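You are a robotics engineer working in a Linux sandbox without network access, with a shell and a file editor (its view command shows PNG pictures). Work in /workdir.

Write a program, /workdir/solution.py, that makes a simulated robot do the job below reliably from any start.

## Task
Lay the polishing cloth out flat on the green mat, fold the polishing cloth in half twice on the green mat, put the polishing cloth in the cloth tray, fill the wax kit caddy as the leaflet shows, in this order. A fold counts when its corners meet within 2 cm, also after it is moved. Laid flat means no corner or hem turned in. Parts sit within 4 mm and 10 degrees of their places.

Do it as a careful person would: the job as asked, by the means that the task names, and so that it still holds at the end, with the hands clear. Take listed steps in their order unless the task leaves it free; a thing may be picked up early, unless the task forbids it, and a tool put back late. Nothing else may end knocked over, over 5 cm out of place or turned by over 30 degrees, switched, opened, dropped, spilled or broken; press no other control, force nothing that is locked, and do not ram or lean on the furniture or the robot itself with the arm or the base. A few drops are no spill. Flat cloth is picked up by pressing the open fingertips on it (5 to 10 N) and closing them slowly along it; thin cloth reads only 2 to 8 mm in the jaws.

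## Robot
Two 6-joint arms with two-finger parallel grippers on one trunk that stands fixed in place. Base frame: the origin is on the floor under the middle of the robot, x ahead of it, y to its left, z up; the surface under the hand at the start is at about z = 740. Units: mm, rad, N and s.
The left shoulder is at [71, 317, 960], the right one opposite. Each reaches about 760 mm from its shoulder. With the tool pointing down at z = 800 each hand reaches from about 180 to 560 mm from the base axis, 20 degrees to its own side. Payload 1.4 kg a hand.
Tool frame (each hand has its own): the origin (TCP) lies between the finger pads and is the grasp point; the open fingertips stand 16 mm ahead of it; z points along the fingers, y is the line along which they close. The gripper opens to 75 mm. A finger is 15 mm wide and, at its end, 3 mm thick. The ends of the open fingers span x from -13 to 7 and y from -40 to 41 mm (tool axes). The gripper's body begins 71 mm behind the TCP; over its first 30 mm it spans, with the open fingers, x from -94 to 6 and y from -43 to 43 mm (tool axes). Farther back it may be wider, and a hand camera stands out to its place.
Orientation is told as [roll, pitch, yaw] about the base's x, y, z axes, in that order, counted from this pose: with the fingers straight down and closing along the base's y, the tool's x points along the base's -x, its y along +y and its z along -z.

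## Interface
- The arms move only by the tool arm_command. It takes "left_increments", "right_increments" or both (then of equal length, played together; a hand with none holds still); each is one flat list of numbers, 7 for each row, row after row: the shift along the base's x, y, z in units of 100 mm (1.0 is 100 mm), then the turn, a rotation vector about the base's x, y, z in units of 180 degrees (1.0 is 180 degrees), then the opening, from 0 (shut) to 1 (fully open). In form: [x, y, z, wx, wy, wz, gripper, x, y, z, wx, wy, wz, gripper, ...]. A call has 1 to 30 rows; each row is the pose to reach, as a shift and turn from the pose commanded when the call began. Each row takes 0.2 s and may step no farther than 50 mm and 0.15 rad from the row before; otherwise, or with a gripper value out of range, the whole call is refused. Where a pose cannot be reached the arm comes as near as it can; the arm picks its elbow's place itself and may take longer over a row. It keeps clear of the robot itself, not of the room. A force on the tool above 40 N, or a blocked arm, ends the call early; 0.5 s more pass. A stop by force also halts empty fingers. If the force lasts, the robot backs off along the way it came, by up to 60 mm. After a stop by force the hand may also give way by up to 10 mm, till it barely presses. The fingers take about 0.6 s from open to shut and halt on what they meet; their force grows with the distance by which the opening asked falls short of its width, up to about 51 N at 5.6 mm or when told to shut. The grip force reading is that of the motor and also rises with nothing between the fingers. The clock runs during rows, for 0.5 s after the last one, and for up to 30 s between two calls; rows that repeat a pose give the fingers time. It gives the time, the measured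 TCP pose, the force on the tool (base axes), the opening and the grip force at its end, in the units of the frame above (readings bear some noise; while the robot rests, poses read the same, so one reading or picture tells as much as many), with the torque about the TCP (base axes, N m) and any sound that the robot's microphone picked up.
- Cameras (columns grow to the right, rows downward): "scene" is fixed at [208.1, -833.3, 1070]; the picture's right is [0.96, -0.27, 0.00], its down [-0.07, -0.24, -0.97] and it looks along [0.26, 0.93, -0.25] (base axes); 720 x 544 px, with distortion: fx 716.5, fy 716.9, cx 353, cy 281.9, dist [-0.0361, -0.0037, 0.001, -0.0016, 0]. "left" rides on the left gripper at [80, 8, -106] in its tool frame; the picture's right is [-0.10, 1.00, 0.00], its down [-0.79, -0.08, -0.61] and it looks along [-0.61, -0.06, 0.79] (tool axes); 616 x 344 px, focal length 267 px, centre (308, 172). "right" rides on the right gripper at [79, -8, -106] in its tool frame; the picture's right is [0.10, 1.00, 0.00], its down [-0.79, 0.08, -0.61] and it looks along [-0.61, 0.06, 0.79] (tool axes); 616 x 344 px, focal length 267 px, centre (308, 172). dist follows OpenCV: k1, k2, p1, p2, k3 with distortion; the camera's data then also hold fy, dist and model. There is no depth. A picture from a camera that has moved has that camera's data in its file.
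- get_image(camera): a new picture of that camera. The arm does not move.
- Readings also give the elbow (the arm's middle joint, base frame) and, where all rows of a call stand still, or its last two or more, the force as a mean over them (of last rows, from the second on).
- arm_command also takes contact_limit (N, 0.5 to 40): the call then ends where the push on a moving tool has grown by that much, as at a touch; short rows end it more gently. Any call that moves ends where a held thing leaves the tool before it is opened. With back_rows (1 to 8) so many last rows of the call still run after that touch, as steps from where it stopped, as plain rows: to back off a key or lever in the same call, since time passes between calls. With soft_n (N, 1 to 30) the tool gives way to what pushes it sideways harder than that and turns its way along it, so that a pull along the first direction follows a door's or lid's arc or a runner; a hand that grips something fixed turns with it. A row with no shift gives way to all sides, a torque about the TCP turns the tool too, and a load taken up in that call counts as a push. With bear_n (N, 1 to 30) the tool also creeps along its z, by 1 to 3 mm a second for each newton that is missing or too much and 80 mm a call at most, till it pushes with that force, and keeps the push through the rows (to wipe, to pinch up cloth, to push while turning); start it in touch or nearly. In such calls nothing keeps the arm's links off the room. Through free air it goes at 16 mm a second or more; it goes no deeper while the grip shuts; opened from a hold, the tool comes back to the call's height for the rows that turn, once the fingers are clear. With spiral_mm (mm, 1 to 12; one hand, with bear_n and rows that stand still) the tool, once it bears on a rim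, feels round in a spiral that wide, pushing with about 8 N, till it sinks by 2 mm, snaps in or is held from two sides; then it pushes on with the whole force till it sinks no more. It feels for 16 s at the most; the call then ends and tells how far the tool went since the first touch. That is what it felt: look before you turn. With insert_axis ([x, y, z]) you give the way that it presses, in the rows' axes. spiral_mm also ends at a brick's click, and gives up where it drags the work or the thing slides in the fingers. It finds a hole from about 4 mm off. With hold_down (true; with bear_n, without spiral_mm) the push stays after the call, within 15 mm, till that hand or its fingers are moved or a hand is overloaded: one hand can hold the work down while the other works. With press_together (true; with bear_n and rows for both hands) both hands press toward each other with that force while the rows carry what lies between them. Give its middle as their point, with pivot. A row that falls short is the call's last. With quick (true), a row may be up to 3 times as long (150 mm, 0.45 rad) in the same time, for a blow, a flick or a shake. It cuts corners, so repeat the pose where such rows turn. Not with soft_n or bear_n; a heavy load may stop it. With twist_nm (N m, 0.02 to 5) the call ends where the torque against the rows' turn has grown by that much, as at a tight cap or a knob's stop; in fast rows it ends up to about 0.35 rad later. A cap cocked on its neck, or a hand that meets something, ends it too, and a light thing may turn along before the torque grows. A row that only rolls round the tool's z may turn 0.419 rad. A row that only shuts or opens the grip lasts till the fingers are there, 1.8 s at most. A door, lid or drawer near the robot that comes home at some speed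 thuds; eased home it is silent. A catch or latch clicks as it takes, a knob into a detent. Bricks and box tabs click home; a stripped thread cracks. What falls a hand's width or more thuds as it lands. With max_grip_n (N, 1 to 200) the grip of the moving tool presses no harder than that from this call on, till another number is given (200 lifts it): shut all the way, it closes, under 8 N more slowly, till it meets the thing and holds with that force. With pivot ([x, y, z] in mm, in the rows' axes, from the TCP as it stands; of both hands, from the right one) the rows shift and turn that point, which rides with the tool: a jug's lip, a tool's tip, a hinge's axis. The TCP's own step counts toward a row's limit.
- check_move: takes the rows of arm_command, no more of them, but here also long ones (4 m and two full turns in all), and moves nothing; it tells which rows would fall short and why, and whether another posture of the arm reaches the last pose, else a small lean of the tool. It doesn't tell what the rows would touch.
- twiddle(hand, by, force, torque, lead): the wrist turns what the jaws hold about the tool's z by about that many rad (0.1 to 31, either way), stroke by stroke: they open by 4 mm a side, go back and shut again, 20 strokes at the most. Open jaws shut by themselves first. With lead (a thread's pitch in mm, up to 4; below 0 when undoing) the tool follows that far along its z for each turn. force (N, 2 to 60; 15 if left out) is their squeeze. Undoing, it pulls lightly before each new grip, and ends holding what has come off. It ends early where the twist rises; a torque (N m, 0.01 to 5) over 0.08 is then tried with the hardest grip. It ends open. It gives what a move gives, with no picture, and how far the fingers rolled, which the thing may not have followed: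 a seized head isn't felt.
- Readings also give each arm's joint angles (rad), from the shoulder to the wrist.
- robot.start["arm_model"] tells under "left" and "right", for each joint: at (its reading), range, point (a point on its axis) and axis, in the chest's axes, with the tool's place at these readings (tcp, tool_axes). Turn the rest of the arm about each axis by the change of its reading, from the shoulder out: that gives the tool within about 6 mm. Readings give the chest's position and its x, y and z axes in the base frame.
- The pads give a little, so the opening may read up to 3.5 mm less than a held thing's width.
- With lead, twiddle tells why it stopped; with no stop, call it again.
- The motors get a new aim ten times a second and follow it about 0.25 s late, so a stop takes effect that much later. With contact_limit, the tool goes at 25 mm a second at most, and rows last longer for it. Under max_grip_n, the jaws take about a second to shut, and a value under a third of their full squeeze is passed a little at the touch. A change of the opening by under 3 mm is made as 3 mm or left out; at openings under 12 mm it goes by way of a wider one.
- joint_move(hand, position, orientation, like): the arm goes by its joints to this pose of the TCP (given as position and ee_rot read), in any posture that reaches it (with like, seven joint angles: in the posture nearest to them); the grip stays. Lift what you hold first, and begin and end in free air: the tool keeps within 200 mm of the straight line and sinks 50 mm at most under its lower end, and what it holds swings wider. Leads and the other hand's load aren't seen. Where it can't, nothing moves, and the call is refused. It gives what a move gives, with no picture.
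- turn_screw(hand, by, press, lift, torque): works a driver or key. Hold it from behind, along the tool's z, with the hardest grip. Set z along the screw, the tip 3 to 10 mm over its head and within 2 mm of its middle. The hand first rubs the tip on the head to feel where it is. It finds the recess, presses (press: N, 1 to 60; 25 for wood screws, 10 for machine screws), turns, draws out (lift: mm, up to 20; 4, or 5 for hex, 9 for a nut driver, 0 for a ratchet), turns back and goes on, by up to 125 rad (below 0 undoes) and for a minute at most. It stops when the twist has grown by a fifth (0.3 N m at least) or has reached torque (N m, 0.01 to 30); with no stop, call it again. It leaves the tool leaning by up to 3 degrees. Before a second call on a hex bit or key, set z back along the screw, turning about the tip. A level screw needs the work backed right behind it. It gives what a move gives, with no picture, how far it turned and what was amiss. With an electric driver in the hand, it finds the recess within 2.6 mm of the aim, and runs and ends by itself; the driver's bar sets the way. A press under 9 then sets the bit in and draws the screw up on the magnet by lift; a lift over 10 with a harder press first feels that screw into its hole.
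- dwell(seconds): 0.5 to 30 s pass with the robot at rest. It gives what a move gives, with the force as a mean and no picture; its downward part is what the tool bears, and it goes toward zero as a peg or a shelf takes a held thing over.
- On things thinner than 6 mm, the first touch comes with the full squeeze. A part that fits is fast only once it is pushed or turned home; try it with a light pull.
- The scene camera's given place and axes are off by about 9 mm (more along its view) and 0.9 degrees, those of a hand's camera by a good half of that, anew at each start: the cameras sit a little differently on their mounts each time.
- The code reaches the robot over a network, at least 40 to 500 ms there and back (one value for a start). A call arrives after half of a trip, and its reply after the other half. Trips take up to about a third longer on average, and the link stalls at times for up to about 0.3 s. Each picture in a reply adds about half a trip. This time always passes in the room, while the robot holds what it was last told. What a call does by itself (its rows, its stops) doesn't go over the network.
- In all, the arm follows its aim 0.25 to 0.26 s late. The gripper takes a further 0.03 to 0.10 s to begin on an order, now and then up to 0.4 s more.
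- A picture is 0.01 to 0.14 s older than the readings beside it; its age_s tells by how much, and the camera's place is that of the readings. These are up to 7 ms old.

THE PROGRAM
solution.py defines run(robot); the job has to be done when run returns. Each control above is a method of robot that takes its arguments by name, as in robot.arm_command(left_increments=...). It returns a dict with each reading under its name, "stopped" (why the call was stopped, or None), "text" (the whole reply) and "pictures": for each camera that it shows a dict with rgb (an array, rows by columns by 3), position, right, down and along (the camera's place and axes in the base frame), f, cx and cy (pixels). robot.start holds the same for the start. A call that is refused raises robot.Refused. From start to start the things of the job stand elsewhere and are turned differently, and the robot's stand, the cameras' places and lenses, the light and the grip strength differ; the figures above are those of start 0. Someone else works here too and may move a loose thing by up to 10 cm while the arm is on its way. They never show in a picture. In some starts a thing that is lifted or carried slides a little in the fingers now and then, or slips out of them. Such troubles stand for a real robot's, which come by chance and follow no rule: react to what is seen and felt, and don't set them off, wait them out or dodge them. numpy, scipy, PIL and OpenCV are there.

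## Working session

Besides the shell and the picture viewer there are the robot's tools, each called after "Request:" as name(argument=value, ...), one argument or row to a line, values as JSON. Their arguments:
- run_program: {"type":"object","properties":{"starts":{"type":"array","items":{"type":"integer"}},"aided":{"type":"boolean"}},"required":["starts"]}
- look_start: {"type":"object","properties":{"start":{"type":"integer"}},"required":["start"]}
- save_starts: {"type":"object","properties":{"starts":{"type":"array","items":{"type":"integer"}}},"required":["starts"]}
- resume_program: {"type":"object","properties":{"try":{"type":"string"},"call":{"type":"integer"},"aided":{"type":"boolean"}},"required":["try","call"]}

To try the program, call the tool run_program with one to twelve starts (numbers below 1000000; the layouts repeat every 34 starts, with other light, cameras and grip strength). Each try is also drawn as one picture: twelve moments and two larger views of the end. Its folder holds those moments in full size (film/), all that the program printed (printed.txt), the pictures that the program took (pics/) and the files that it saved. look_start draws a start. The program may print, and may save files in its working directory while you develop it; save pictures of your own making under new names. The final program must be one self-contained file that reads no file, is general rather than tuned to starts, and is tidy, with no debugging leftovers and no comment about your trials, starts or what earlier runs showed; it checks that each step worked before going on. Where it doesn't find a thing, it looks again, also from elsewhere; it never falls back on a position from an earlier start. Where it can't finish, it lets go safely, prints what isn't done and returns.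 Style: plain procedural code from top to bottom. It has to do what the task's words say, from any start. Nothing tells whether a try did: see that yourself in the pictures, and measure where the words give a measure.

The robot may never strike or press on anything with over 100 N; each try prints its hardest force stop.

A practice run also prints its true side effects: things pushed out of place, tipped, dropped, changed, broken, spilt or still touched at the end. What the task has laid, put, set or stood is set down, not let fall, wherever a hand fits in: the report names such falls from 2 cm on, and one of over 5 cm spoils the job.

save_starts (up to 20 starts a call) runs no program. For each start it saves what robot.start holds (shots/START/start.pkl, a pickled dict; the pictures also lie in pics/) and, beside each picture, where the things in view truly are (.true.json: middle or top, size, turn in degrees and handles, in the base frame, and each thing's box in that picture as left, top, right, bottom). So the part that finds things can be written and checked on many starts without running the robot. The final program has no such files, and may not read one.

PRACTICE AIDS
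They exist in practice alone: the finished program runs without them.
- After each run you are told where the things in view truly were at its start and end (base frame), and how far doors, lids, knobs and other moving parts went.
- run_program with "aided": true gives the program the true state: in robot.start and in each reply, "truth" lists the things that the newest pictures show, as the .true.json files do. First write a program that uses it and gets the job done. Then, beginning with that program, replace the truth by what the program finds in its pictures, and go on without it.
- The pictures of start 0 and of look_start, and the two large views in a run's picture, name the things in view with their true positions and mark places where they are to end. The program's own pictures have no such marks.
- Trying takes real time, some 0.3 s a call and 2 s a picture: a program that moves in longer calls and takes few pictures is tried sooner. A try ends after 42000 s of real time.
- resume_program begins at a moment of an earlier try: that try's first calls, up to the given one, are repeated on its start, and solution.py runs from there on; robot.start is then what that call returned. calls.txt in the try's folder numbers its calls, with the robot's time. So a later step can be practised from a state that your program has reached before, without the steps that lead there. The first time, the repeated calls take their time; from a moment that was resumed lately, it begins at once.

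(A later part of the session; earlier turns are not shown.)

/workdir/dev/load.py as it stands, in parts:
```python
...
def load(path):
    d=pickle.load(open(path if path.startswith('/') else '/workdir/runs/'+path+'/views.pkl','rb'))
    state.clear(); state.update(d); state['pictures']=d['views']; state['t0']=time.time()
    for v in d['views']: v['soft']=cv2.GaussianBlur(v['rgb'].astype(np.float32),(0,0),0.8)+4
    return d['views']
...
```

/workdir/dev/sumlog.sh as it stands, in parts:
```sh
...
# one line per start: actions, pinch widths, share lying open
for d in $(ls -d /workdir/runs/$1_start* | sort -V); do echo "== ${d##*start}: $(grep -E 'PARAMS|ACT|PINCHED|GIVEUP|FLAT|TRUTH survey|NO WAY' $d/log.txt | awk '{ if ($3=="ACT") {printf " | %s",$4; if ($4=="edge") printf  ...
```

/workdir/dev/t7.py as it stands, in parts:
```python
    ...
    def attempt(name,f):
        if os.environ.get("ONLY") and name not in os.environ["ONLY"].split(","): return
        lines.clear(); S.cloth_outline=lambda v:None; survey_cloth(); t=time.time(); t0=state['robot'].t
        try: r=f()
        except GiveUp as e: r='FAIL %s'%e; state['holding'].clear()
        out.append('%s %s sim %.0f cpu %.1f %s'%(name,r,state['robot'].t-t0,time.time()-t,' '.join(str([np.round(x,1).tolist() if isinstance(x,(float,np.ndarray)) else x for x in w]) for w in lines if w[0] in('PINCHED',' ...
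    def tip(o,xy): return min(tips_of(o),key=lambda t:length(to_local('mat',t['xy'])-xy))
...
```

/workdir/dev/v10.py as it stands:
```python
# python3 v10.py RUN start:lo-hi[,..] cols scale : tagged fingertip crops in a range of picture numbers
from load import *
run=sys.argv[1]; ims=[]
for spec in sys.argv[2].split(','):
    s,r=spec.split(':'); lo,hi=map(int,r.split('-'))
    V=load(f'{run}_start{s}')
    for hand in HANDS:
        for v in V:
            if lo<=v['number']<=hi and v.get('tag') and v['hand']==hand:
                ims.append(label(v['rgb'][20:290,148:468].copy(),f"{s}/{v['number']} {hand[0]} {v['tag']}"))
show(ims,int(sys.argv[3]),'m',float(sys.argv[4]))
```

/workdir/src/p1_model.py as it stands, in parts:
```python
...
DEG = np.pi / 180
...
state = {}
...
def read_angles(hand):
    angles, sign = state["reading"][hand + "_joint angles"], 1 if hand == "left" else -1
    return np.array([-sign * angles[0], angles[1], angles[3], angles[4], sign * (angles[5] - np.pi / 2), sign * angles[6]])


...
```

View /workdir/view/m.png

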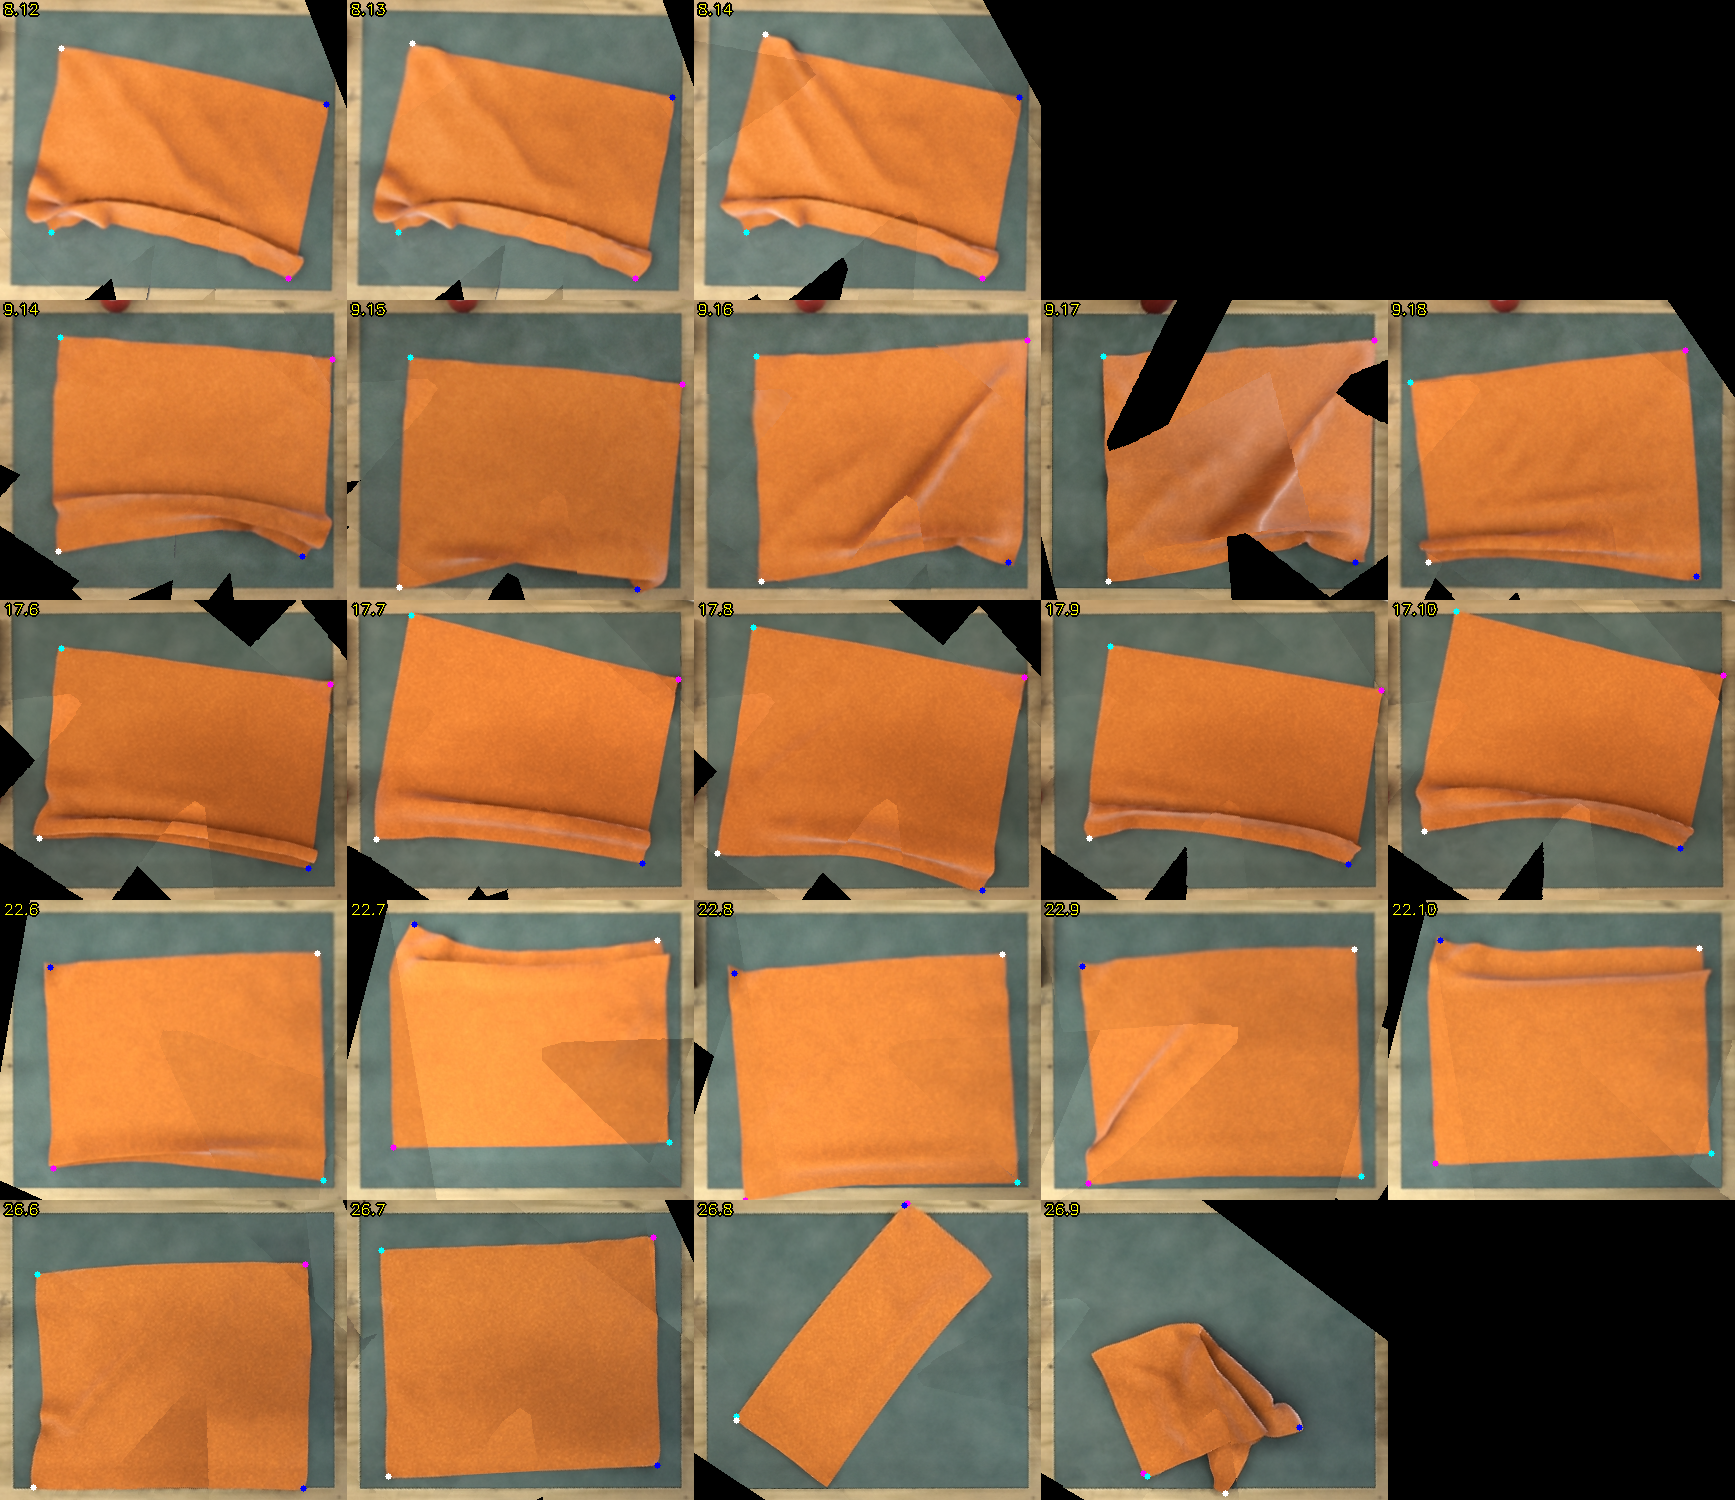

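```bash
cd /workdir; for s in 4 1 11; do echo == $s; awk '/DEPTH/{c++} c==1' runs/020_start$s/log.txt | awk '/ACT brush/{f=1} f{print} /DONE/{exit}' | grep -vE "BEYOND|GAP|picture" | sed -E 's/np.float64//g; s/array//g' | cut -c1-190; done
```

```text
== 4
 311.7  2079 ACT brush [([114.9, 185.9]), ([ 129.6, -134.4])] {'left': ([44.3,  8.1]), 'right': ([44.8, -3.9])} [(-135, -20), (90, 0)]
 314.5  2083   right 6 rows to [ 516.3 -239.7  806.5] off [-1.   1.5  5.9] F [-5.3, 0.1, -1.0] w 0.0  
 321.4  2096   left 30 rows to [505.5  80.6 807.4] off [-42.5  21.4  51.7] F [0.6, -1.4, 1.8] w 0.0  
 322.4  2098   left 2 rows to [505.5  80.6 807.4] off [-49.4  28.1 -15.9] F [-5.0, 3.7, 2.4] w 0.0  
 323.5  2101   left 2 rows to [505.5  80.6 776.4] off [-49.6  28.4 -16.4] F [0.8, -1.3, 4.1] w 0.0  
 323.5  2101   right 2 rows to [ 516.3 -239.7  775.5] off [-1.3  0.7  6.2] F [0.0, 0.0, 2.5] w 0.0  
 324.5  2107   settle [([-36.5,  33.9, -17.1]), ([-5.6, -1.9, -5.4])]
 325.4  2111   settle [([-32.2,  31.7, -13.8]), ([-1.6, -0.7, -3.9])]
 327.1  2121   left 4 rows to [505.5  80.6 762.4] off [-40.9  26.8  -3.1] F [-2.7, 3.9, 12.5] w 0.0  
 327.1  2121   right 4 rows to [ 516.3 -239.7  761.5] off [-1.7 -1.  -0.4] F [2.7, 0.9, 6.4] w 0.0  
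 328.4  2130   left 3 rows to [530.1  64.5 776.4] off [-50.8  37.8 -14.8] F [-8.1, 6.5, 2.0] w 0.0  
 329.2  2135   settle [([-38.4,  39.6, -15.6])]
 330.1  2141   settle [([-37.6,  40.2, -15.9])]
 331.6  2150   left 4 rows to [530.1  64.5 762.4] off [-41.9  35.5  -2.5] F [-3.0, 4.2, 10.7] w 0.0  
 335.1  2176   left 8 rows to [488.6 101.  759.5] off [-29.1  16.    3.6] F [3.6, -1.0, 6.6] w 0.0  
 335.1  2176   right 8 rows to [ 514.4 -240.9  760.8] off [1.  0.6 1.7] F [2.1, 1.4, 1.4] w 0.0  
 337.4  2190   left 5 rows to [488.6 101.  834.5] off [-48.9  27.5 -25.2] F [3.0, -0.7, -1.9] w 0.0  
 337.4  2190   right 5 rows to [ 514.2 -240.9  835.7] off [-0.6  1.5 -4.4] F [-2.8, -0.6, -2.2] w 0.0  
 337.4  2190 DONE True
== 1
 359.7  2171 ACT brush [([ 61.6, 170.2]), ([  46.7, -155.7])] {'left': ([53.2,  5.6]), 'right': ([53.2, -6.4])} [(-14, 40), (-14, 20)]
 365.7  2180   right 17 rows to [ 546.7 -351.7  807.4] off [ 2.   4.8 14.1] F [0.9, -0.2, 1.7] w 0.0  
 370.4  2188   left 19 rows to [554.7 -24.2 806.3] off [-0.6  1.6  1.6] F [-6.1, 5.0, 1.5] w 0.0  
 371.6  2191   right 2 rows to [ 546.7 -351.7  776.4] off [ 1.8  4.6 15. ] F [-1.3, 0.0, 2.6] w 0.0  
 371.6  2191   left 2 rows to [554.6 -24.2 775.2] off [-0.3  1.   3. ] F [1.8, -0.9, 1.2] w 0.0  
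 372.8  2193   settle [([-2.8,  0.6, -4. ]), ([1.4, 0.9, 2.4])]
 373.9  2195   settle [([ 0.3, -2.5,  0.1]), ([-1.8,  0.9,  1.6])]
 375.6  2201   right 4 rows to [ 546.7 -351.7  762.4] off [-9.1  3.9  0.2] F [-3.7, 1.1, 4.8] w 0.0  
 375.6  2201   left 4 rows to [554.6 -24.2 761.2] off [-2.1  1.1 -0.2] F [0.3, -0.6, 8.8] w 0.0  
 376.9  2209   right 2 rows to [ 552.2 -354.1  776.4] off [-3.4  5.1  1.5] F [-2.5, 0.1, -1.7] w 0.0  
 378.1  2217   settle [([2.8, 0.5, 6.2])]
 379.2  2222   settle [([1.1, 0.1, 3.8])]
 380.9  2231   right 4 rows to [ 552.2 -354.1  762.4] off [-7.9  2.9  0.6] F [-3.2, -0.3, 5.6] w 0.0  
 384.7  2365   right 8 rows to [ 605.3 -360.5  762.3] off [18.3  2.2  6.5] F [-9.6, 0.2, 0.7] w 0.0  
 384.7  2365   left 8 rows to [607.9 -18.5 761.2] off [ 6.4  4.5 -0.6] F [-9.5, 4.5, 5.3] w 0.0  
 395.5  2416   right 7 rows to [ 623.5 -358.9  768.5] off [-2.6  2.7 -0.4] F [5.8, 0.3, -1.4] w 0.0  
 395.5  2416   left 7 rows to [615.  -12.5 760.3] off [ 0.4 -1.4  1.6] F [2.1, -3.3, 3.6] w 0.0  
 398.6  2429   right 4 rows to [ 623.4 -358.9  843.5] off [-3.1  2.8  1.3] F [4.7, -0.7, 0.6] w 0.0  
 398.6  2429   left 4 rows to [614.9 -12.5 835.2] off [ -1.7   2.  -11.9] F [-1.5, 0.5, -2.3] w 0.0  
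 398.6  2429 DONE True
== 11
 285.5  1725 ACT brush [([ 71.9, 180. ]), ([ 104.7, -149.2])] {'left': ([49.2,  8.2]), 'right': ([49.7, -3.7])} [(-75, -20), (30, 20)]
 288.4  1728   left 6 rows to [473.5 269.4 807.4] off [-0.6 -4.7  5.3] F [-1.9, 0.7, 0.0] w 0.0  
 292.3  1735   right 16 rows to [500.4 -60.1 807.4] off [0.9 1.7 1.4] F [-7.7, -3.4, 1.1] w 0.0  
 293.4  1737   right 2 rows to [500.4 -60.1 776.4] off [-0.2  4.6  2. ] F [-0.9, -0.3, 1.4] w 0.0  
 293.4  1737   left 2 rows to [473.5 269.4 776.4] off [-0.5 -3.9  3.6] F [0.4, -0.6, 0.9] w 0.0  
 294.3  1739   settle [([-0.6, -1.9, -0.9]), ([0.8, 2. , 0. ])]
 295.1  1741   settle [([-1.8,  0.5, -1.7]), ([-0.2, -0.3, -1.8])]
 296.6  1747   right 4 rows to [500.4 -60.1 762.4] off [-0.1  0.7  0.6] F [1.9, -0.2, 7.1] w 0.0  
 296.6  1747   left 4 rows to [473.5 269.4 762.4] off [ 0.9 -3.8  0.6] F [3.1, -1.1, 8.0] w 0.0  
 299.5  1768   right 8 rows to [550.1 -63.8 762.4] off [8.9 5.  0.5] F [-12.5, -4.4, 3.6] w 0.0  
 299.5  1768   left 8 rows to [522.7 277.7 762.4] off [ 5.9 -8.6  1.6] F [-5.8, 0.4, 4.1] w 0.0  
 302.3  1786   right 7 rows to [559.7 -60.4 762.7] off [-1.3  0.9  0.6] F [2.6, 1.5, 2.7] w 0.0  
 302.3  1786   left 7 rows to [528.7 270.2 763.7] off [-3.  -2.5  0.3] F [3.6, -1.2, 1.3] w 0.0  
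 304.4  1797   right 4 rows to [559.7 -60.4 837.7] off [-1.   0.7 -8.4] F [-7.2, -3.8, -2.6] w 0.0  
 304.4  1797   left 4 rows to [528.7 270.2 838.8] off [-4.2 -2.8 -2.3] F [-0.2, 0.8, -1.8] w 0.0  
 304.4  1797 DONE True
```

```bash
cd /workdir/dev; python3 v10.py 020 4:53-59,1:52-57,11:54-60,22:55-61 6 0.9
```

```text
(no output)
```

View /workdir/view/m.png

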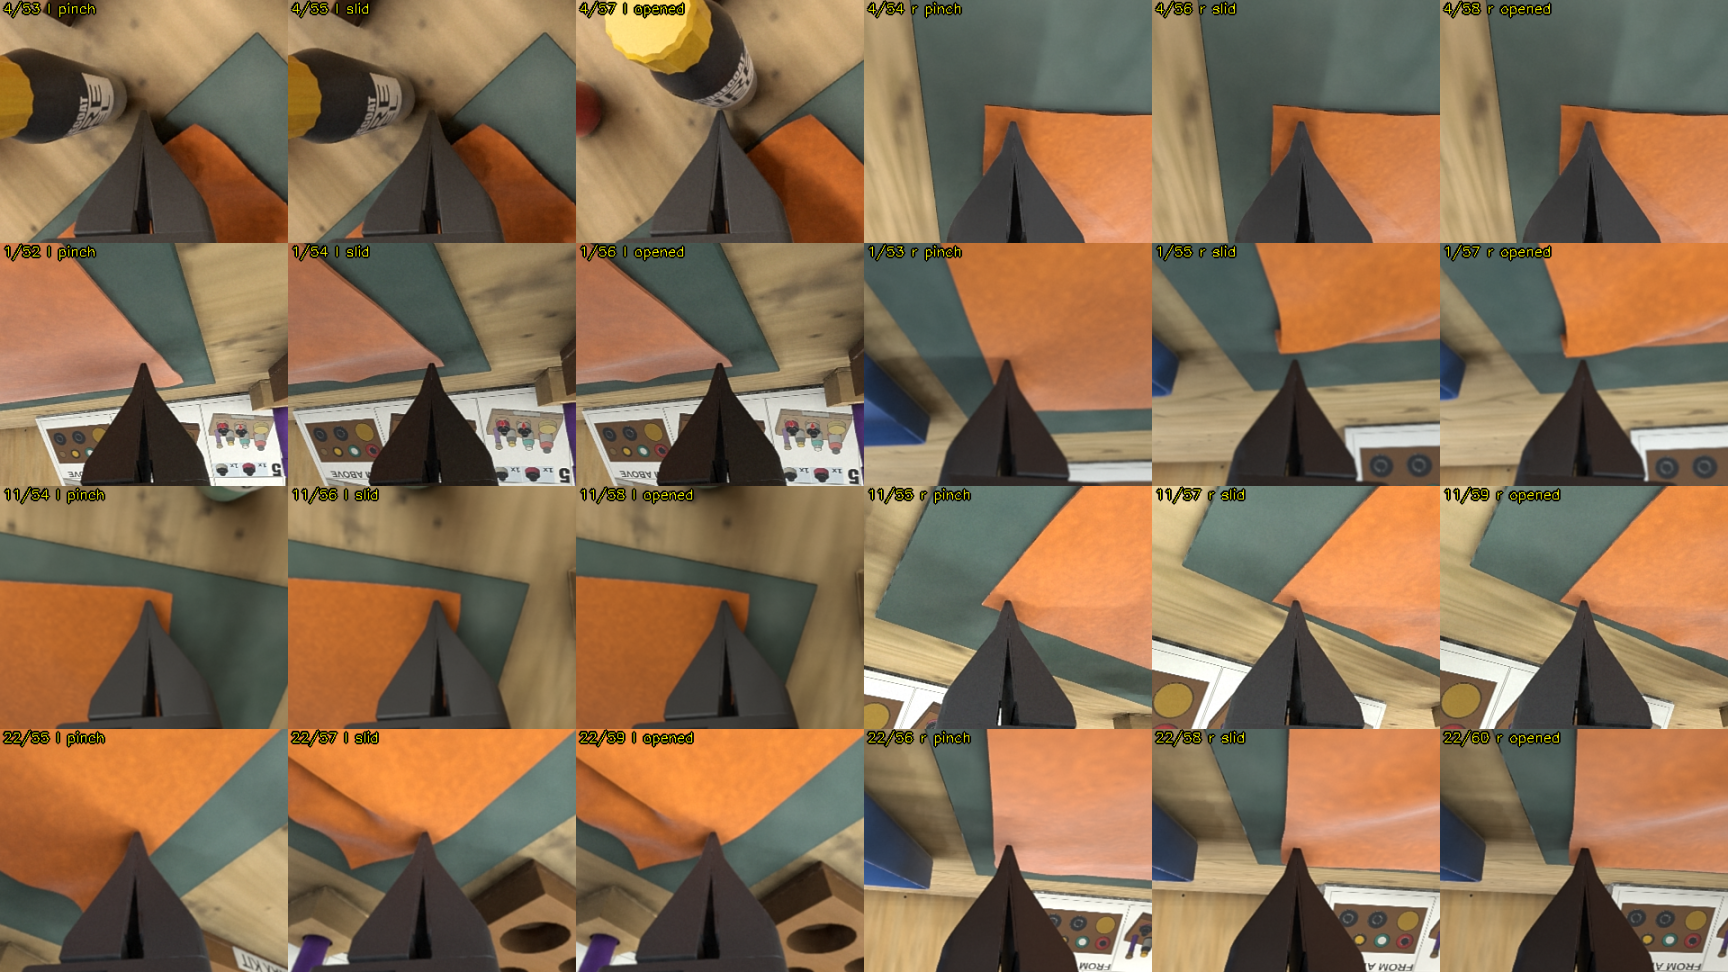

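```bash
cd /workdir/dev; cat > t12.py <<'E'
from load import *
V=load(sys.argv[1]); lo,hi=float(sys.argv[2]),float(sys.argv[3])
for aims,r,opt in state['calls']:
    if lo<=r['time_s']<=hi:
        state['reading']=r
        print(r['time_s'],[ (h,(read_angles(h)-aims[h])/DEG, 'aim',aims[h]/DEG) for h in sys.argv[4].split(',')])
        print('    ',[l for l in r['text'].splitlines() if not l.startswith(("left_", "right_", "chest", "time"))])
E
python3 t12.py 020_start4 296 330 left | sed 's/array//g' | cut -c1-330; cd ..; for s in 0 1 2 4 6 8 9 11 13 17 22 26; do echo $s $(grep -c TEXT runs/020_start$s/log.txt) $(grep -E "rows to" runs/020_start$s/log.txt | sed -E 's/.*off \[([^]]*)\].*/\1/' | awk '{d=sqrt($1*$1+$2*$2+$3*$3); if(d>25)n++} END{print n+0}'); done; grep -h TEXT runs/020_start*/log.txt | cut -c1-260 | sed -E 's/^ *[0-9.]+ +[0-9]+ //' | sort | uniq -c | sort -rn | head -20
```

```text
297.2 [('left', ([-0.1, -0.3, -0.2, -0.2,  0.3, -0.1]), 'aim', ([-53.9,  23.4, 132.5,  12.9,   4.1, -38.5]))]
     ["right hand out of reach, approached as far as the arm can: row 3 (row 3: the arm would meet the robot's body; short by 4.0 mm and 0.017 rad)", "left joints allow a turn about the tool's z of: [0.0, -0.524]", "right joints allow a turn about the tool's z of: [2.967, 0.0]"]
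299.4 [('left', ([-1.3,  1.6,  3.8,  6.4, -4.4,  2.5]), 'aim', ([-53.6,  10.6, 125.7,  31.2,   4.6, -39.1]))]
     ["left joints allow a turn about the tool's z of: [0.349, -2.967]", "right joints allow a turn about the tool's z of: [1.047, -0.524]"]
304.1 [('left', ([ 19.8,   5. ,   0.9,   4.5, -13.6, -20.5]), 'aim', ([43.2, -9. , 94. , 77.7, -0.5,  0.4]))]
     ["left joints allow a turn about the tool's z of: [1.745, -2.618]"]
306.4 [('left', ([ 19.9,   4.9,   0.9,   4.5, -13.6, -20.5]), 'aim', ([43.2, -9. , 94. , 77.7, -0.5,  0.4]))]
     ['right hand out of reach, approached as far as the arm can: row 7 (row 7: joint 4 at its end (1 is at the shoulder); short by 24.0 mm and 0.07 rad)', "right joints allow a turn about the tool's z of: [0.349, -0.873]"]
309.2 [('left', ([ 19.9,   4.9,   0.8,   4.6, -13.6, -20.5]), 'aim', ([43.2, -9. , 94. , 77.7, -0.5,  0.4]))]
     ["right joints allow a turn about the tool's z of: [3.491, -0.698]"]
311.7 [('left', ([ 19.9,   4.9,   0.8,   4.6, -13.6, -20.5]), 'aim', ([43.2, -9. , 94. , 77.7, -0.5,  0.4]))]
     ["right joints allow a turn about the tool's z of: [3.491, -0.524]"]
314.5 [('left', ([ 19.9,   4.9,   0.7,   4.6, -13.6, -20.5]), 'aim', ([43.2, -9. , 94. , 77.7, -0.5,  0.4]))]
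     ["right joints allow a turn about the tool's z of: [3.491, -0.698]"]
321.4 [('left', ([-2.8, -2.3, 10.4,  3.4,  6.1,  8.7]), 'aim', ([ -37. ,   52.9,   58.5,   66.3,   21.2, -100.2]))]
     ["left joints allow a turn about the tool's z of: [0.349, -3.84]"]
322.4 [('left', ([-2.7, -0.3,  6.8,  5.1,  6.1,  8.6]), 'aim', ([ -37.1,   57.1,   67.2,   55.9,   21.2, -100. ]))]
     ["left joints allow a turn about the tool's z of: [0.349, -3.84]"]
323.5 [('left', ([-2.8,  0.2,  6. ,  5.2,  6.2,  8.5]), 'aim', ([-37.1,  60.2,  68.7,  51.3,  21.2, -99.9]))]
     ["left joints allow a turn about the tool's z of: [0.349, -3.84]", "right joints allow a turn about the tool's z of: [3.491, -0.698]"]
327.1 [('left', ([-2.7, -2.2,  4.2,  5.1, 11. ,  8.4]), 'aim', ([-37.1,  63.4,  69.9,  49.7,  18.2, -99.9]))]
     ["left joints allow a turn about the tool's z of: [0.349, -3.84]", "right joints allow a turn about the tool's z of: [3.491, -0.698]"]
328.4 [('left', ([-2.5, -1.3, 10.5,  4. ,  7.8,  8.5]), 'aim', ([ -36.6,   68.5,   50.8,   60.4,   21.2, -100.5]))]
     ["left joints allow a turn about the tool's z of: [0.349, -1.222]"]
0 3 8
1 2 2
2 5 2
4 12 51
6 8 40
8 3 8
9 16 16
11 2 3
13 10 45
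17 2 10
22 2 7
26 1 6
      6   TEXT ['stopped in row 3 (right hand): the held thing left the tool; the commanded pose is now the measured one']
      4   TEXT ['stopped in row 5 (right hand): the held thing left the tool; the commanded pose is now the measured one']
      3   TEXT ['stopped in row 7 (right hand): the held thing left the tool; the commanded pose is now the measured one']
      3   TEXT ['stopped in row 4 (left hand): the held thing left the tool; the commanded pose is now the measured one']
      2   TEXT ['stopped in row 6 (left hand): the held thing left the tool; the commanded pose is now the measured one']
      2   TEXT ['stopped in row 4 (right hand): the held thing left the tool; the commanded pose is now the measured one']
      2   TEXT ['stopped in row 3 (left hand): the held thing left the tool; the commanded pose is now the measured one']
      2   TEXT ['stopped in row 2 (right hand): the held thing left the tool; the commanded pose is now the measured one']
      2   TEXT ["left hand out of reach, approached as far as the arm can: row 1 (row 1: the arm would meet the robot's body; short by 4.0 mm and 0.017 rad)"]
      1   TEXT ['stops so far: 1, the hardest at 40 N', 'stopped in row 2 (right hand): the force on the tool passed its limit at 40 N (the readings are from after the stop); the commanded pose is now the measured one']
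      1   TEXT ['stopped in row 9 (right hand): the held thing left the tool; the commanded pose is now the measured one']
      1   TEXT ['stopped in row 8 (left hand): the held thing left the tool; the commanded pose is now the measured one']
      1   TEXT ['stopped in row 7 (left hand): the held thing left the tool; the commanded pose is now the measured one']
      1   TEXT ['stopped in row 6 (right hand): the held thing left the tool; the commanded pose is now the measured one']
      1   TEXT ['stopped in row 2 (left hand): the held thing left the tool; the commanded pose is now the measured one']
      1   TEXT ['stopped in row 11 (right hand): the held thing left the tool; the commanded pose is now the measured one']
      1   TEXT ['stopped in row 11 (left hand): the held thing left the tool; the commanded pose is now the measured one']
      1   TEXT ['stopped in row 10 (left hand): the held thing left the tool; the commanded pose is now the measured one']
      1   TEXT ['right hand out of reach, approached as far as the arm can: row 8 (row 8: joint 4 at its end (1 is at the shoulder); short by 20.0 mm and 0.052 rad)']
      1   TEXT ['right hand out of reach, approached as far as the arm can: row 8 (row 8: joint 4 at its end (1 is at the shoulder); short by 14.0 mm and 0.035 rad)']
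```

```bash
cd /workdir/dev; python3 t12.py 020_start4 290 307 right | sed 's/array//g' | grep -v "^     \[\"...... *joints" | cut -c1-250; cd ..; for s in 4 6 9 13 2; do echo == $s; grep -E -A4 "TEXT.*out of reach" runs/020_start$s/log.txt | grep -vE "BEYOND|picture|GAP|mat points|TRUTH|SURVEY" | cut -c1-175 | head -24; done
```

```text
291.6 [('right', ([-0.2, -0.6, -1.6, -6.7, -2.2,  1.8]), 'aim', ([ 18.4,  21.1, 138.3,  19.4,   0.7,  64.5]))]
     ["left joints allow a turn about the tool's z of: [1.222, -2.967]", "right joints allow a turn about the tool's z of: [3.491, -0.873]"]
294.2 [('right', ([ -0.2,  -0.3,  -3. , -12.9,  -3.5,   3.2]), 'aim', ([ 22.4,  12.7, 152.8,  20.2,   2.2,  59.6]))]
     ["left joints allow a turn about the tool's z of: [0.0, -0.698]", "right joints allow a turn about the tool's z of: [2.967, -0.175]"]
295.3 [('right', ([ -1.1,   0.8,  -4.4, -12.4,  -3.5,   4. ]), 'aim', ([ 23.7,  10.8, 155.4,  19.4,   2.3,  58.3]))]
     ["right hand out of reach, approached as far as the arm can: row 2 (row 2: the arm would meet the robot's body; short by 6.0 mm and 0.0 rad)", "left joints allow a turn about the tool's z of: [0.0, -0.524]", "right joints allow a turn about the 
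297.2 [('right', ([ 0.2, -0.2, -0.2, -0.2, -0.4,  0.1]), 'aim', ([ 22.6,  11.8, 151.1,   7.2,  -0.9,  62.2]))]
     ["right hand out of reach, approached as far as the arm can: row 3 (row 3: the arm would meet the robot's body; short by 4.0 mm and 0.017 rad)", "left joints allow a turn about the tool's z of: [0.0, -0.524]", "right joints allow a turn about th
299.4 [('right', ([ 0.1,  0.3,  4.4, 11.9,  2.2, -2.3]), 'aim', ([ 22.6,  -5.2, 143. ,  31.1,  -1.2,  62.6]))]
     ["left joints allow a turn about the tool's z of: [0.349, -2.967]", "right joints allow a turn about the tool's z of: [1.047, -0.524]"]
304.1 [('right', ([ 0.2,  0.3,  4.3, 12. ,  2.2, -2.3]), 'aim', ([ 22.6,  -5.2, 143. ,  31.1,  -1.2,  62.6]))]
     ["left joints allow a turn about the tool's z of: [1.745, -2.618]"]
306.4 [('right', ([  0. ,  -2. ,  14.2,   7.5,  10.7, -20. ]), 'aim', ([ 58.5,  18.6,  78.2,  79.8, -35. ,  72.9]))]
     ['right hand out of reach, approached as far as the arm can: row 7 (row 7: joint 4 at its end (1 is at the shoulder); short by 24.0 mm and 0.07 rad)', "right joints allow a turn about the tool's z of: [0.349, -0.873]"]
== 4
 295.3  2017   TEXT ["right hand out of reach, approached as far as the arm can: row 2 (row 2: the arm would meet the robot's body; short by 6.0 mm and 0.0 rad)"]
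 297.2  2031   left 7 rows to [260.9  75.  767.5] off [-0.1 -0.4  0.3] F [7.2, 0.8, 9.9] w 46.9  [('right hand out of reach, approached as far as the arm can', "row 3 (row 3: 
 297.2  2031   right 7 rows to [ 283.1 -258.1  761.9] off [0.1 1.1 0.2] F [8.1, 0.4, 7.0] w 47.1  [('right hand out of reach, approached as far as the arm can', "row 3 (row 3:
 297.2  2031   TEXT ["right hand out of reach, approached as far as the arm can: row 3 (row 3: the arm would meet the robot's body; short by 4.0 mm and 0.017 rad)"]
 299.4  2047   left 4 rows to [260.6  74.9 842.5] off [-46.2  31.5 -19.7] F [-0.4, 1.8, -3.0] w 47.6  
--
 306.4  2062   TEXT ['right hand out of reach, approached as far as the arm can: row 7 (row 7: joint 4 at its end (1 is at the shoulder); short by 24.0 mm and 0.07 rad)']
 309.2  2069   right 6 rows to [ 310.3    5.7 1013.1] off [ 1.9 -1.7  5.2] F [-2.2, -6.9, -3.5] w 75.0  
--
 398.6  2514   TEXT ['left hand out of reach, approached as far as the arm can: row 2 (row 2: joint 4 at its end (1 is at the shoulder); short by 12.0 mm and 0.017 rad)']
 402.4  2521   left 30 rows to [278.7  79.6 775.5] off [-69.1 208.5 153.8] F [2.5, 0.5, 3.3] w 47.6  [('left hand out of reach, approached as far as the arm can', "row 15 (row
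 402.4  2521   TEXT ["left hand out of reach, approached as far as the arm can: row 15 (row 15: the arm would meet the robot's body; short by 5.0 mm and 0.017 rad)"]
 405.7  2529   left 12 rows to [278.7  79.6 761.5] off [-1.4 -1.9  0.7] F [-0.7, 1.5, 9.9] w 47.6  
 408.6  2551   left 14 rows to [278.7  79.6 761.5] off [-5.3 -0.5  1.2] F [-2.1, 2.5, 1.7] w 32.7 stopped in row 4 (left hand): the held thing left the tool; the commanded pos
 408.6  2551   TEXT ['stopped in row 4 (left hand): the held thing left the tool; the commanded pose is now the measured one']
--
 421.2  2626   TEXT ['left hand out of reach, approached as far as the arm can: row 1 (row 1: the arm would meet the other arm; short by 8.0 mm and 0.017 rad)']
 421.2  2629 PINCHED [('left', 2.8, 0, -81, 0)]
 421.2  2630 ACT take right [ -94.9 -148.3]
 426.0  2659   right 15 rows to [ 328.9 -240.2  806.5] off [-7.  -2.3  3. ] F [2.1, 2.6, 0.0] w 48.1  
--
 460.4  2953   TEXT ["left hand out of reach, approached as far as the arm can: row 2 (row 2: the arm would meet the robot's body; short by 5.0 mm and 0.0 rad)"]
 462.5  2970   left 7 rows to [273.4  64.5 767.2] off [ 0.3 -0.1  0.3] F [9.4, 0.2, 10.2] w 47.1  [('left hand out of reach, approached as far as the arm can', "row 1 (row 1: 
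 462.5  2970   right 7 rows to [ 243.  -264.3  762.1] off [-1.9  0.4  0. ] F [5.8, -0.5, 4.7] w 48.1  [('left hand out of reach, approached as far as the arm can', "row 1 (row
== 6
 325.5  2051   TEXT ["left hand out of reach, approached as far as the arm can: row 1 (row 1: the arm would meet the robot's body; short by 4.0 mm and 0.0 rad)"]
 327.9  2067   left 7 rows to [262.1 164.6 763.8] off [-0.3  0.1 -0. ] F [9.3, 0.4, 9.7] w 47.3  
 327.9  2067   right 7 rows to [ 249.1 -170.2  762. ] off [0.1 0.9 0.1] F [6.3, 0.5, 4.9] w 48.3  
--
 372.4  2355   TEXT ['right hand out of reach, approached as far as the arm can: row 8 (row 8: joint 4 at its end (1 is at the shoulder); short by 14.0 mm and 0.035 rad)']
 375.2  2361   right 5 rows to [ 331.9   20.9 1051.9] off [-4.  -5.3  4.3] F [0.7, -2.3, 0.1] w 75.1  
--
 401.7  2431   TEXT ["right hand out of reach, approached as far as the arm can: row 1 (row 1: the arm would meet the robot's body; short by 6.0 mm and 0.017 rad)"]
 403.7  2442   left 7 rows to [224.5 157.7 762.6] off [ 0.3 -0.2 -0.2] F [10.6, -2.0, 15.1] w 0.0  [('right hand out of reach, approached as far as the arm can', "row 1 (row 1
 403.7  2442   right 7 rows to [ 228.4 -174.9  762.4] off [-0.3  0.8  0.2] F [4.1, 1.4, 0.8] w 0.0  [('right hand out of reach, approached as far as the arm can', "row 1 (row 
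 403.7  2442   TEXT ["right hand out of reach, approached as far as the arm can: row 1 (row 1: the arm would meet the robot's body; short by 4.0 mm and 0.017 rad)"]
 406.6  2457   left 6 rows to [224.8 157.4 837.2] off [-13.   -0.5 -24.6] F [2.5, -1.1, -4.3] w 0.0  
== 9
 620.4  3384   TEXT ['left hand out of reach, approached as far as the arm can: row 18 (row 18: the arm would meet the other arm; short by 24.0 mm and 0.122 rad)']
 621.3  3386   left 7 rows to [301.7 131.9 775.5] off [43.9 47.2 75.5] F [0.3, 0.9, 2.5] w 48.2  [('left hand out of reach, approached as far as the arm can', 'row 1 (row 1: t
 621.3  3386   TEXT ['left hand out of reach, approached as far as the arm can: row 1 (row 1: the arm would meet the other arm; short by 17.0 mm and 0.052 rad)']
 622.3  3388   left 6 rows to [301.7 131.9 761.5] off [43.8 47.2 89.5] F [0.4, 0.8, 1.3] w 48.2  [('left hand out of reach, approached as far as the arm can', 'row 1 (row 1: t
 622.3  3388   TEXT ['left hand out of reach, approached as far as the arm can: row 1 (row 1: the arm would meet the other arm; short by 31.0 mm and 0.087 rad)']
 623.2  3390   left 8 rows to [275.8 104.  775.5] off [69.7 75.1 75.5] F [0.7, -0.6, 1.7] w 48.2  [('left hand out of reach, approached as far as the arm can', 'row 1 (row 1: 
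 623.2  3390   TEXT ['left hand out of reach, approached as far as the arm can: row 1 (row 1: the arm would meet the other arm; short by 23.0 mm and 0.035 rad)']
 624.2  3392   left 6 rows to [275.8 104.  761.5] off [69.7 75.1 89.5] F [0.3, 0.7, 3.2] w 48.2  [('left hand out of reach, approached as far as the arm can', 'row 1 (row 1: t
 624.2  3392   TEXT ['left hand out of reach, approached as far as the arm can: row 1 (row 1: the arm would meet the other arm; short by 37.0 mm and 0.087 rad)']
 625.7  3395   left 14 rows to [344.7 178.4 850.7] off [ 0.1  0.3 -0.7] F [0.2, 0.9, 2.5] w 44.2  [('left hand out of reach, approached as far as the arm can', 'row 1 (row 1: 
 625.7  3395   TEXT ['left hand out of reach, approached as far as the arm can: row 1 (row 1: the arm would meet the other arm; short by 16.0 mm and 0.07 rad)']
 627.2  3398   left 13 rows to [344.7 178.4 850.7] off [ 0.6 -0.  -0.8] F [-0.4, 0.3, 1.0] w 40.2  [('left hand out of reach, approached as far as the arm can', 'row 1 (row 1:
 627.2  3398   TEXT ['left hand out of reach, approached as far as the arm can: row 1 (row 1: the arm would meet the other arm; short by 17.0 mm and 0.07 rad)']
 628.1  3400   left 12 rows to [344.7 178.4 850.7] off [ 0.5  0.1 -1.3] F [0.1, 0.4, 1.2] w 36.2  [('left hand out of reach, approached as far as the arm can', 'row 1 (row 1: 
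 628.1  3400   TEXT ['left hand out of reach, approached as far as the arm can: row 1 (row 1: the arm would meet the other arm; short by 18.0 mm and 0.07 rad)']
 629.5  3402   left 5 rows to [344.7 178.4 875.7] off [  0.3   0.2 -26.7] F [-0.8, -0.3, 0.4] w 0.0  [('left hand out of reach, approached as far as the arm can', 'row 1 (row 
 629.5  3402   TEXT ['left hand out of reach, approached as far as the arm can: row 1 (row 1: the arm would meet the other arm; short by 1.0 mm and 0.105 rad)']
 629.5  3403 PINCHED [('left', 0.0, 0, -87, 0)]
 631.8  3407   left 3 rows to [344.8 177.7 849.2] off [0. 0. 0.] F [-1.4, 0.7, 0.8] w 40.0  
--
 633.6  3411   TEXT ['left hand out of reach, approached as far as the arm can: row 3 (row 3: the arm would meet the other arm; short by 14.0 mm and 0.0 rad)']
 634.7  3413   left 5 rows to [259.9 115.6 907.4] off [ 82.9  63.8 -22.3] F [-0.1, 0.1, -1.3] w 75.0  [('left hand out of reach, approached as far as the arm can', 'row 1 (row
 634.7  3413   TEXT ['left hand out of reach, approached as far as the arm can: row 1 (row 1: the arm would meet the other arm; short by 23.0 mm and 0.105 rad)']
 636.5  3417   left 7 rows to [289.9  32.8 915.1] off [ 53.2 146.5 -30.3] F [1.2, -1.3, -2.2] w 75.0  [('left hand out of reach, approached as far as the arm can', 'row 1 (row
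== 13
 265.3  1861   TEXT ["left hand out of reach, approached as far as the arm can: row 5 (row 5: the arm would meet the robot's body; short by 4.0 mm and 0.0 rad)"]
 266.7  1872   left 7 rows to [285.1 308.5 767.5] off [-0.3  0.1  0.1] F [5.2, 0.4, 7.1] w 47.4  [('left hand out of reach, approached as far as the arm can', "row 1 (row 1: t
 266.7  1872   right 7 rows to [286.8 -21.4 764.1] off [ 0.  -0.2 -0.1] F [7.6, 1.8, 8.5] w 47.9  [('left hand out of reach, approached as far as the arm can', "row 1 (row 1: 
 266.7  1872   TEXT ["left hand out of reach, approached as far as the arm can: row 1 (row 1: the arm would meet the robot's body; short by 4.0 mm and 0.017 rad)"]
 268.8  1883   left 4 rows to [284.6 308.8 842.4] off [-59.3   8.9 -16.7] F [-0.6, 0.4, -2.4] w 48.1  
--
 276.0  1897   TEXT ['left hand out of reach, approached as far as the arm can: row 7 (row 7: joint 4 at its end (1 is at the shoulder); short by 25.0 mm and 0.087 rad)']
 278.7  1903   left 5 rows to [ 331.4   99.2 1044.7] off [ 0.6 -2.  -1.6] F [-0.9, 2.0, -1.8] w 75.0  
--
 350.2  2321   TEXT ["right hand out of reach, approached as far as the arm can: row 3 (row 3: the arm would meet the robot's body; short by 18.0 mm and 0.017 rad)"]
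 350.2  2321 DONE True
 354.8  2331   right 16 rows to [ 244.8 -462.9 1055.4] off [-1.1 -1.2  4.2] F [2.2, -2.5, 0.2] w 0.0  
 358.2  2337   left 11 rows to [352.  141.9 998.2] off [ 4.3 -0.7  4.5] F [-2.6, 4.1, -3.0] w 74.5  
--
 437.7  2816   TEXT ["left hand out of reach, approached as far as the arm can: row 5 (row 5: the arm would meet the robot's body; short by 5.0 mm and 0.0 rad)"]
 439.8  2832   left 7 rows to [297.8 312.6 768.8] off [-2.4 -0.9 -0.2] F [8.3, 1.8, 4.6] w 47.2  [('left hand out of reach, approached as far as the arm can', "row 1 (row 1: t
 439.8  2832   right 7 rows to [273.2 -29.4 762.6] off [ 0.1 -0.3 -0.1] F [5.6, 3.3, 5.1] w 48.8  [('left hand out of reach, approached as far as the arm can', "row 1 (row 1: 
 439.8  2832   TEXT ["left hand out of reach, approached as far as the arm can: row 1 (row 1: the arm would meet the robot's body; short by 4.0 mm and 0.017 rad)"]
 439.8  2832 DONE True
--
 450.1  2870   TEXT ['left hand out of reach, approached as far as the arm can: row 8 (row 8: joint 4 at its end (1 is at the shoulder); short by 31.0 mm and 0.105 rad)']
 453.4  2879   left 6 rows to [ 436.    75.7 1008.7] off [-2.3 -1.6  1.1] F [-3.7, 5.8, -1.7] w 75.0  
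== 2
```

```bash
cd /workdir/dev; python3 v10.py 020 0:83-92,11:73-81,26:76-87 7 0.8; cd ..; for s in 0 11 26; do echo == $s; awk '/ACT fold2/{f=1} f{print} /DONE/{if(f)exit}' runs/020_start$s/log.txt | grep -E "TRUTH|PINCHED|EDGE|TEXT|shifts" | sed -E 's/np.float64//g; s/array//g' | cut -c1-190; done
```

```text
== 0
 525.2  3173   TEXT ['stopped in row 4 (right hand): the held thing left the tool; the commanded pose is now the measured one']
 529.4  3216 PINCHED [('right', 6.8, 0, 52, 36)]
 529.4  3223 TRUTH crease [[-103, 124, 1], [175, -97, 9], [168, -94, 7], [-93, 115, 4]] open 0.49 top 22.0 sides [355.   8. 334.  14.] diag [348. 342.]
 536.0  3262 EDGE left -1.0
 547.9  3361 TRUTH pushed [[-101, 123, 1], [175, -96, 9], [168, -93, 7], [-91, 114, 4]] open 0.47 top 27.0 sides [352.   8. 332.  14.] diag [345. 339.]
 561.9  3442   TEXT ['stopped in row 10 (left hand): the held thing left the tool; the commanded pose is now the measured one']
 565.0  3467 PINCHED [('left', 0.0, 0, -127, 32)]
 565.0  3472 TRUTH rim [[-100, 122, 1], [175, -96, 9], [167, -93, 7], [-90, 113, 5]] open 0.48 top 28.0 sides [351.   9. 329.  14.] diag [343. 338.]
== 11
 392.1  2190   TEXT ['stopped in row 3 (right hand): the held thing left the tool; the commanded pose is now the measured one']
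 396.8  2353 PINCHED [('right', 1.7, 0, 39, 40)]
 396.8  2358 TRUTH crease [[-72, 158, 1], [166, -110, 1], [165, -111, 7], [-66, 151, 3]] open 0.51 top 17.0 sides [358.   6. 349.   9.] diag [359. 349.]
 401.8  2383 EDGE left 3.0
 428.4  2568 PINCHED [('left', 2.6, 0, -50, 0)]
 428.4  2573 TRUTH rim [[-56, 150, 1], [163, -100, 1], [162, -98, 6], [-27, 138, 1]] open 0.47 top 27.0 sides [332.   5. 302.  31.] diag [330. 305.]
 428.4  2574 shifts [0.0, 0.0, 0.0, 0.0, 0.0, 0.0, 0.0]
 440.5  2652 TRUTH hanging [[107, 80, 28], [189, 112, 45], [206, 133, 62], [108, 116, 68]] open 0.14 top 209.0 sides [ 90.  32. 100.  54.] diag [117.  84.]
 445.1  2690 TRUTH held [[69, 70, 1], [88, 76, 1], [80, 90, 3], [-7, 80, 3]] open 0.27 top 34.0 sides [20. 16. 88. 77.] diag [23. 95.]
== 26
 471.6  2727 PINCHED [('right', 5.7, 0, 51, 40)]
 471.6  2736 TRUTH crease [[176, -57, 3], [-85, 159, 5], [-93, 166, 1], [180, -58, 1]] open 0.48 top 19.0 sides [339.  11. 353.   5.] diag [349. 343.]
 478.9  2805 EDGE left 0.5
 497.1  2988 TRUTH pushed [[176, -57, 3], [-85, 157, 5], [-93, 164, 1], [180, -58, 1]] open 0.48 top 22.0 sides [338.  11. 352.   5.] diag [348. 341.]
 520.2  3163 PINCHED [('left', 2.4, 7, -120, 32)]
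 520.2  3171 TRUTH rim [[173, -42, 2], [-67, 155, 4], [-93, 164, 1], [178, -55, 1]] open 0.48 top 32.0 sides [311.  28. 348.  14.] diag [336. 323.]
 520.2  3173 shifts [0.0, 0.0, 0.0, 0.0, 0.0, 0.0, 0.0]
 531.0  3263 TRUTH hanging [[-237, 51, 37], [-243, 37, 36], [-221, -62, -25], [-128, -65, 1]] open 0.12 top 209.0 sides [ 15. 118.  97. 163.] diag [130. 158.]
 540.9  3329 TRUTH held [[-160, 93, 3], [-163, 88, 5], [-182, -14, 1], [-102, -108, 13]] open 0.31 top 46.0 sides [  6. 104. 124. 209.] diag [109. 205.]
```

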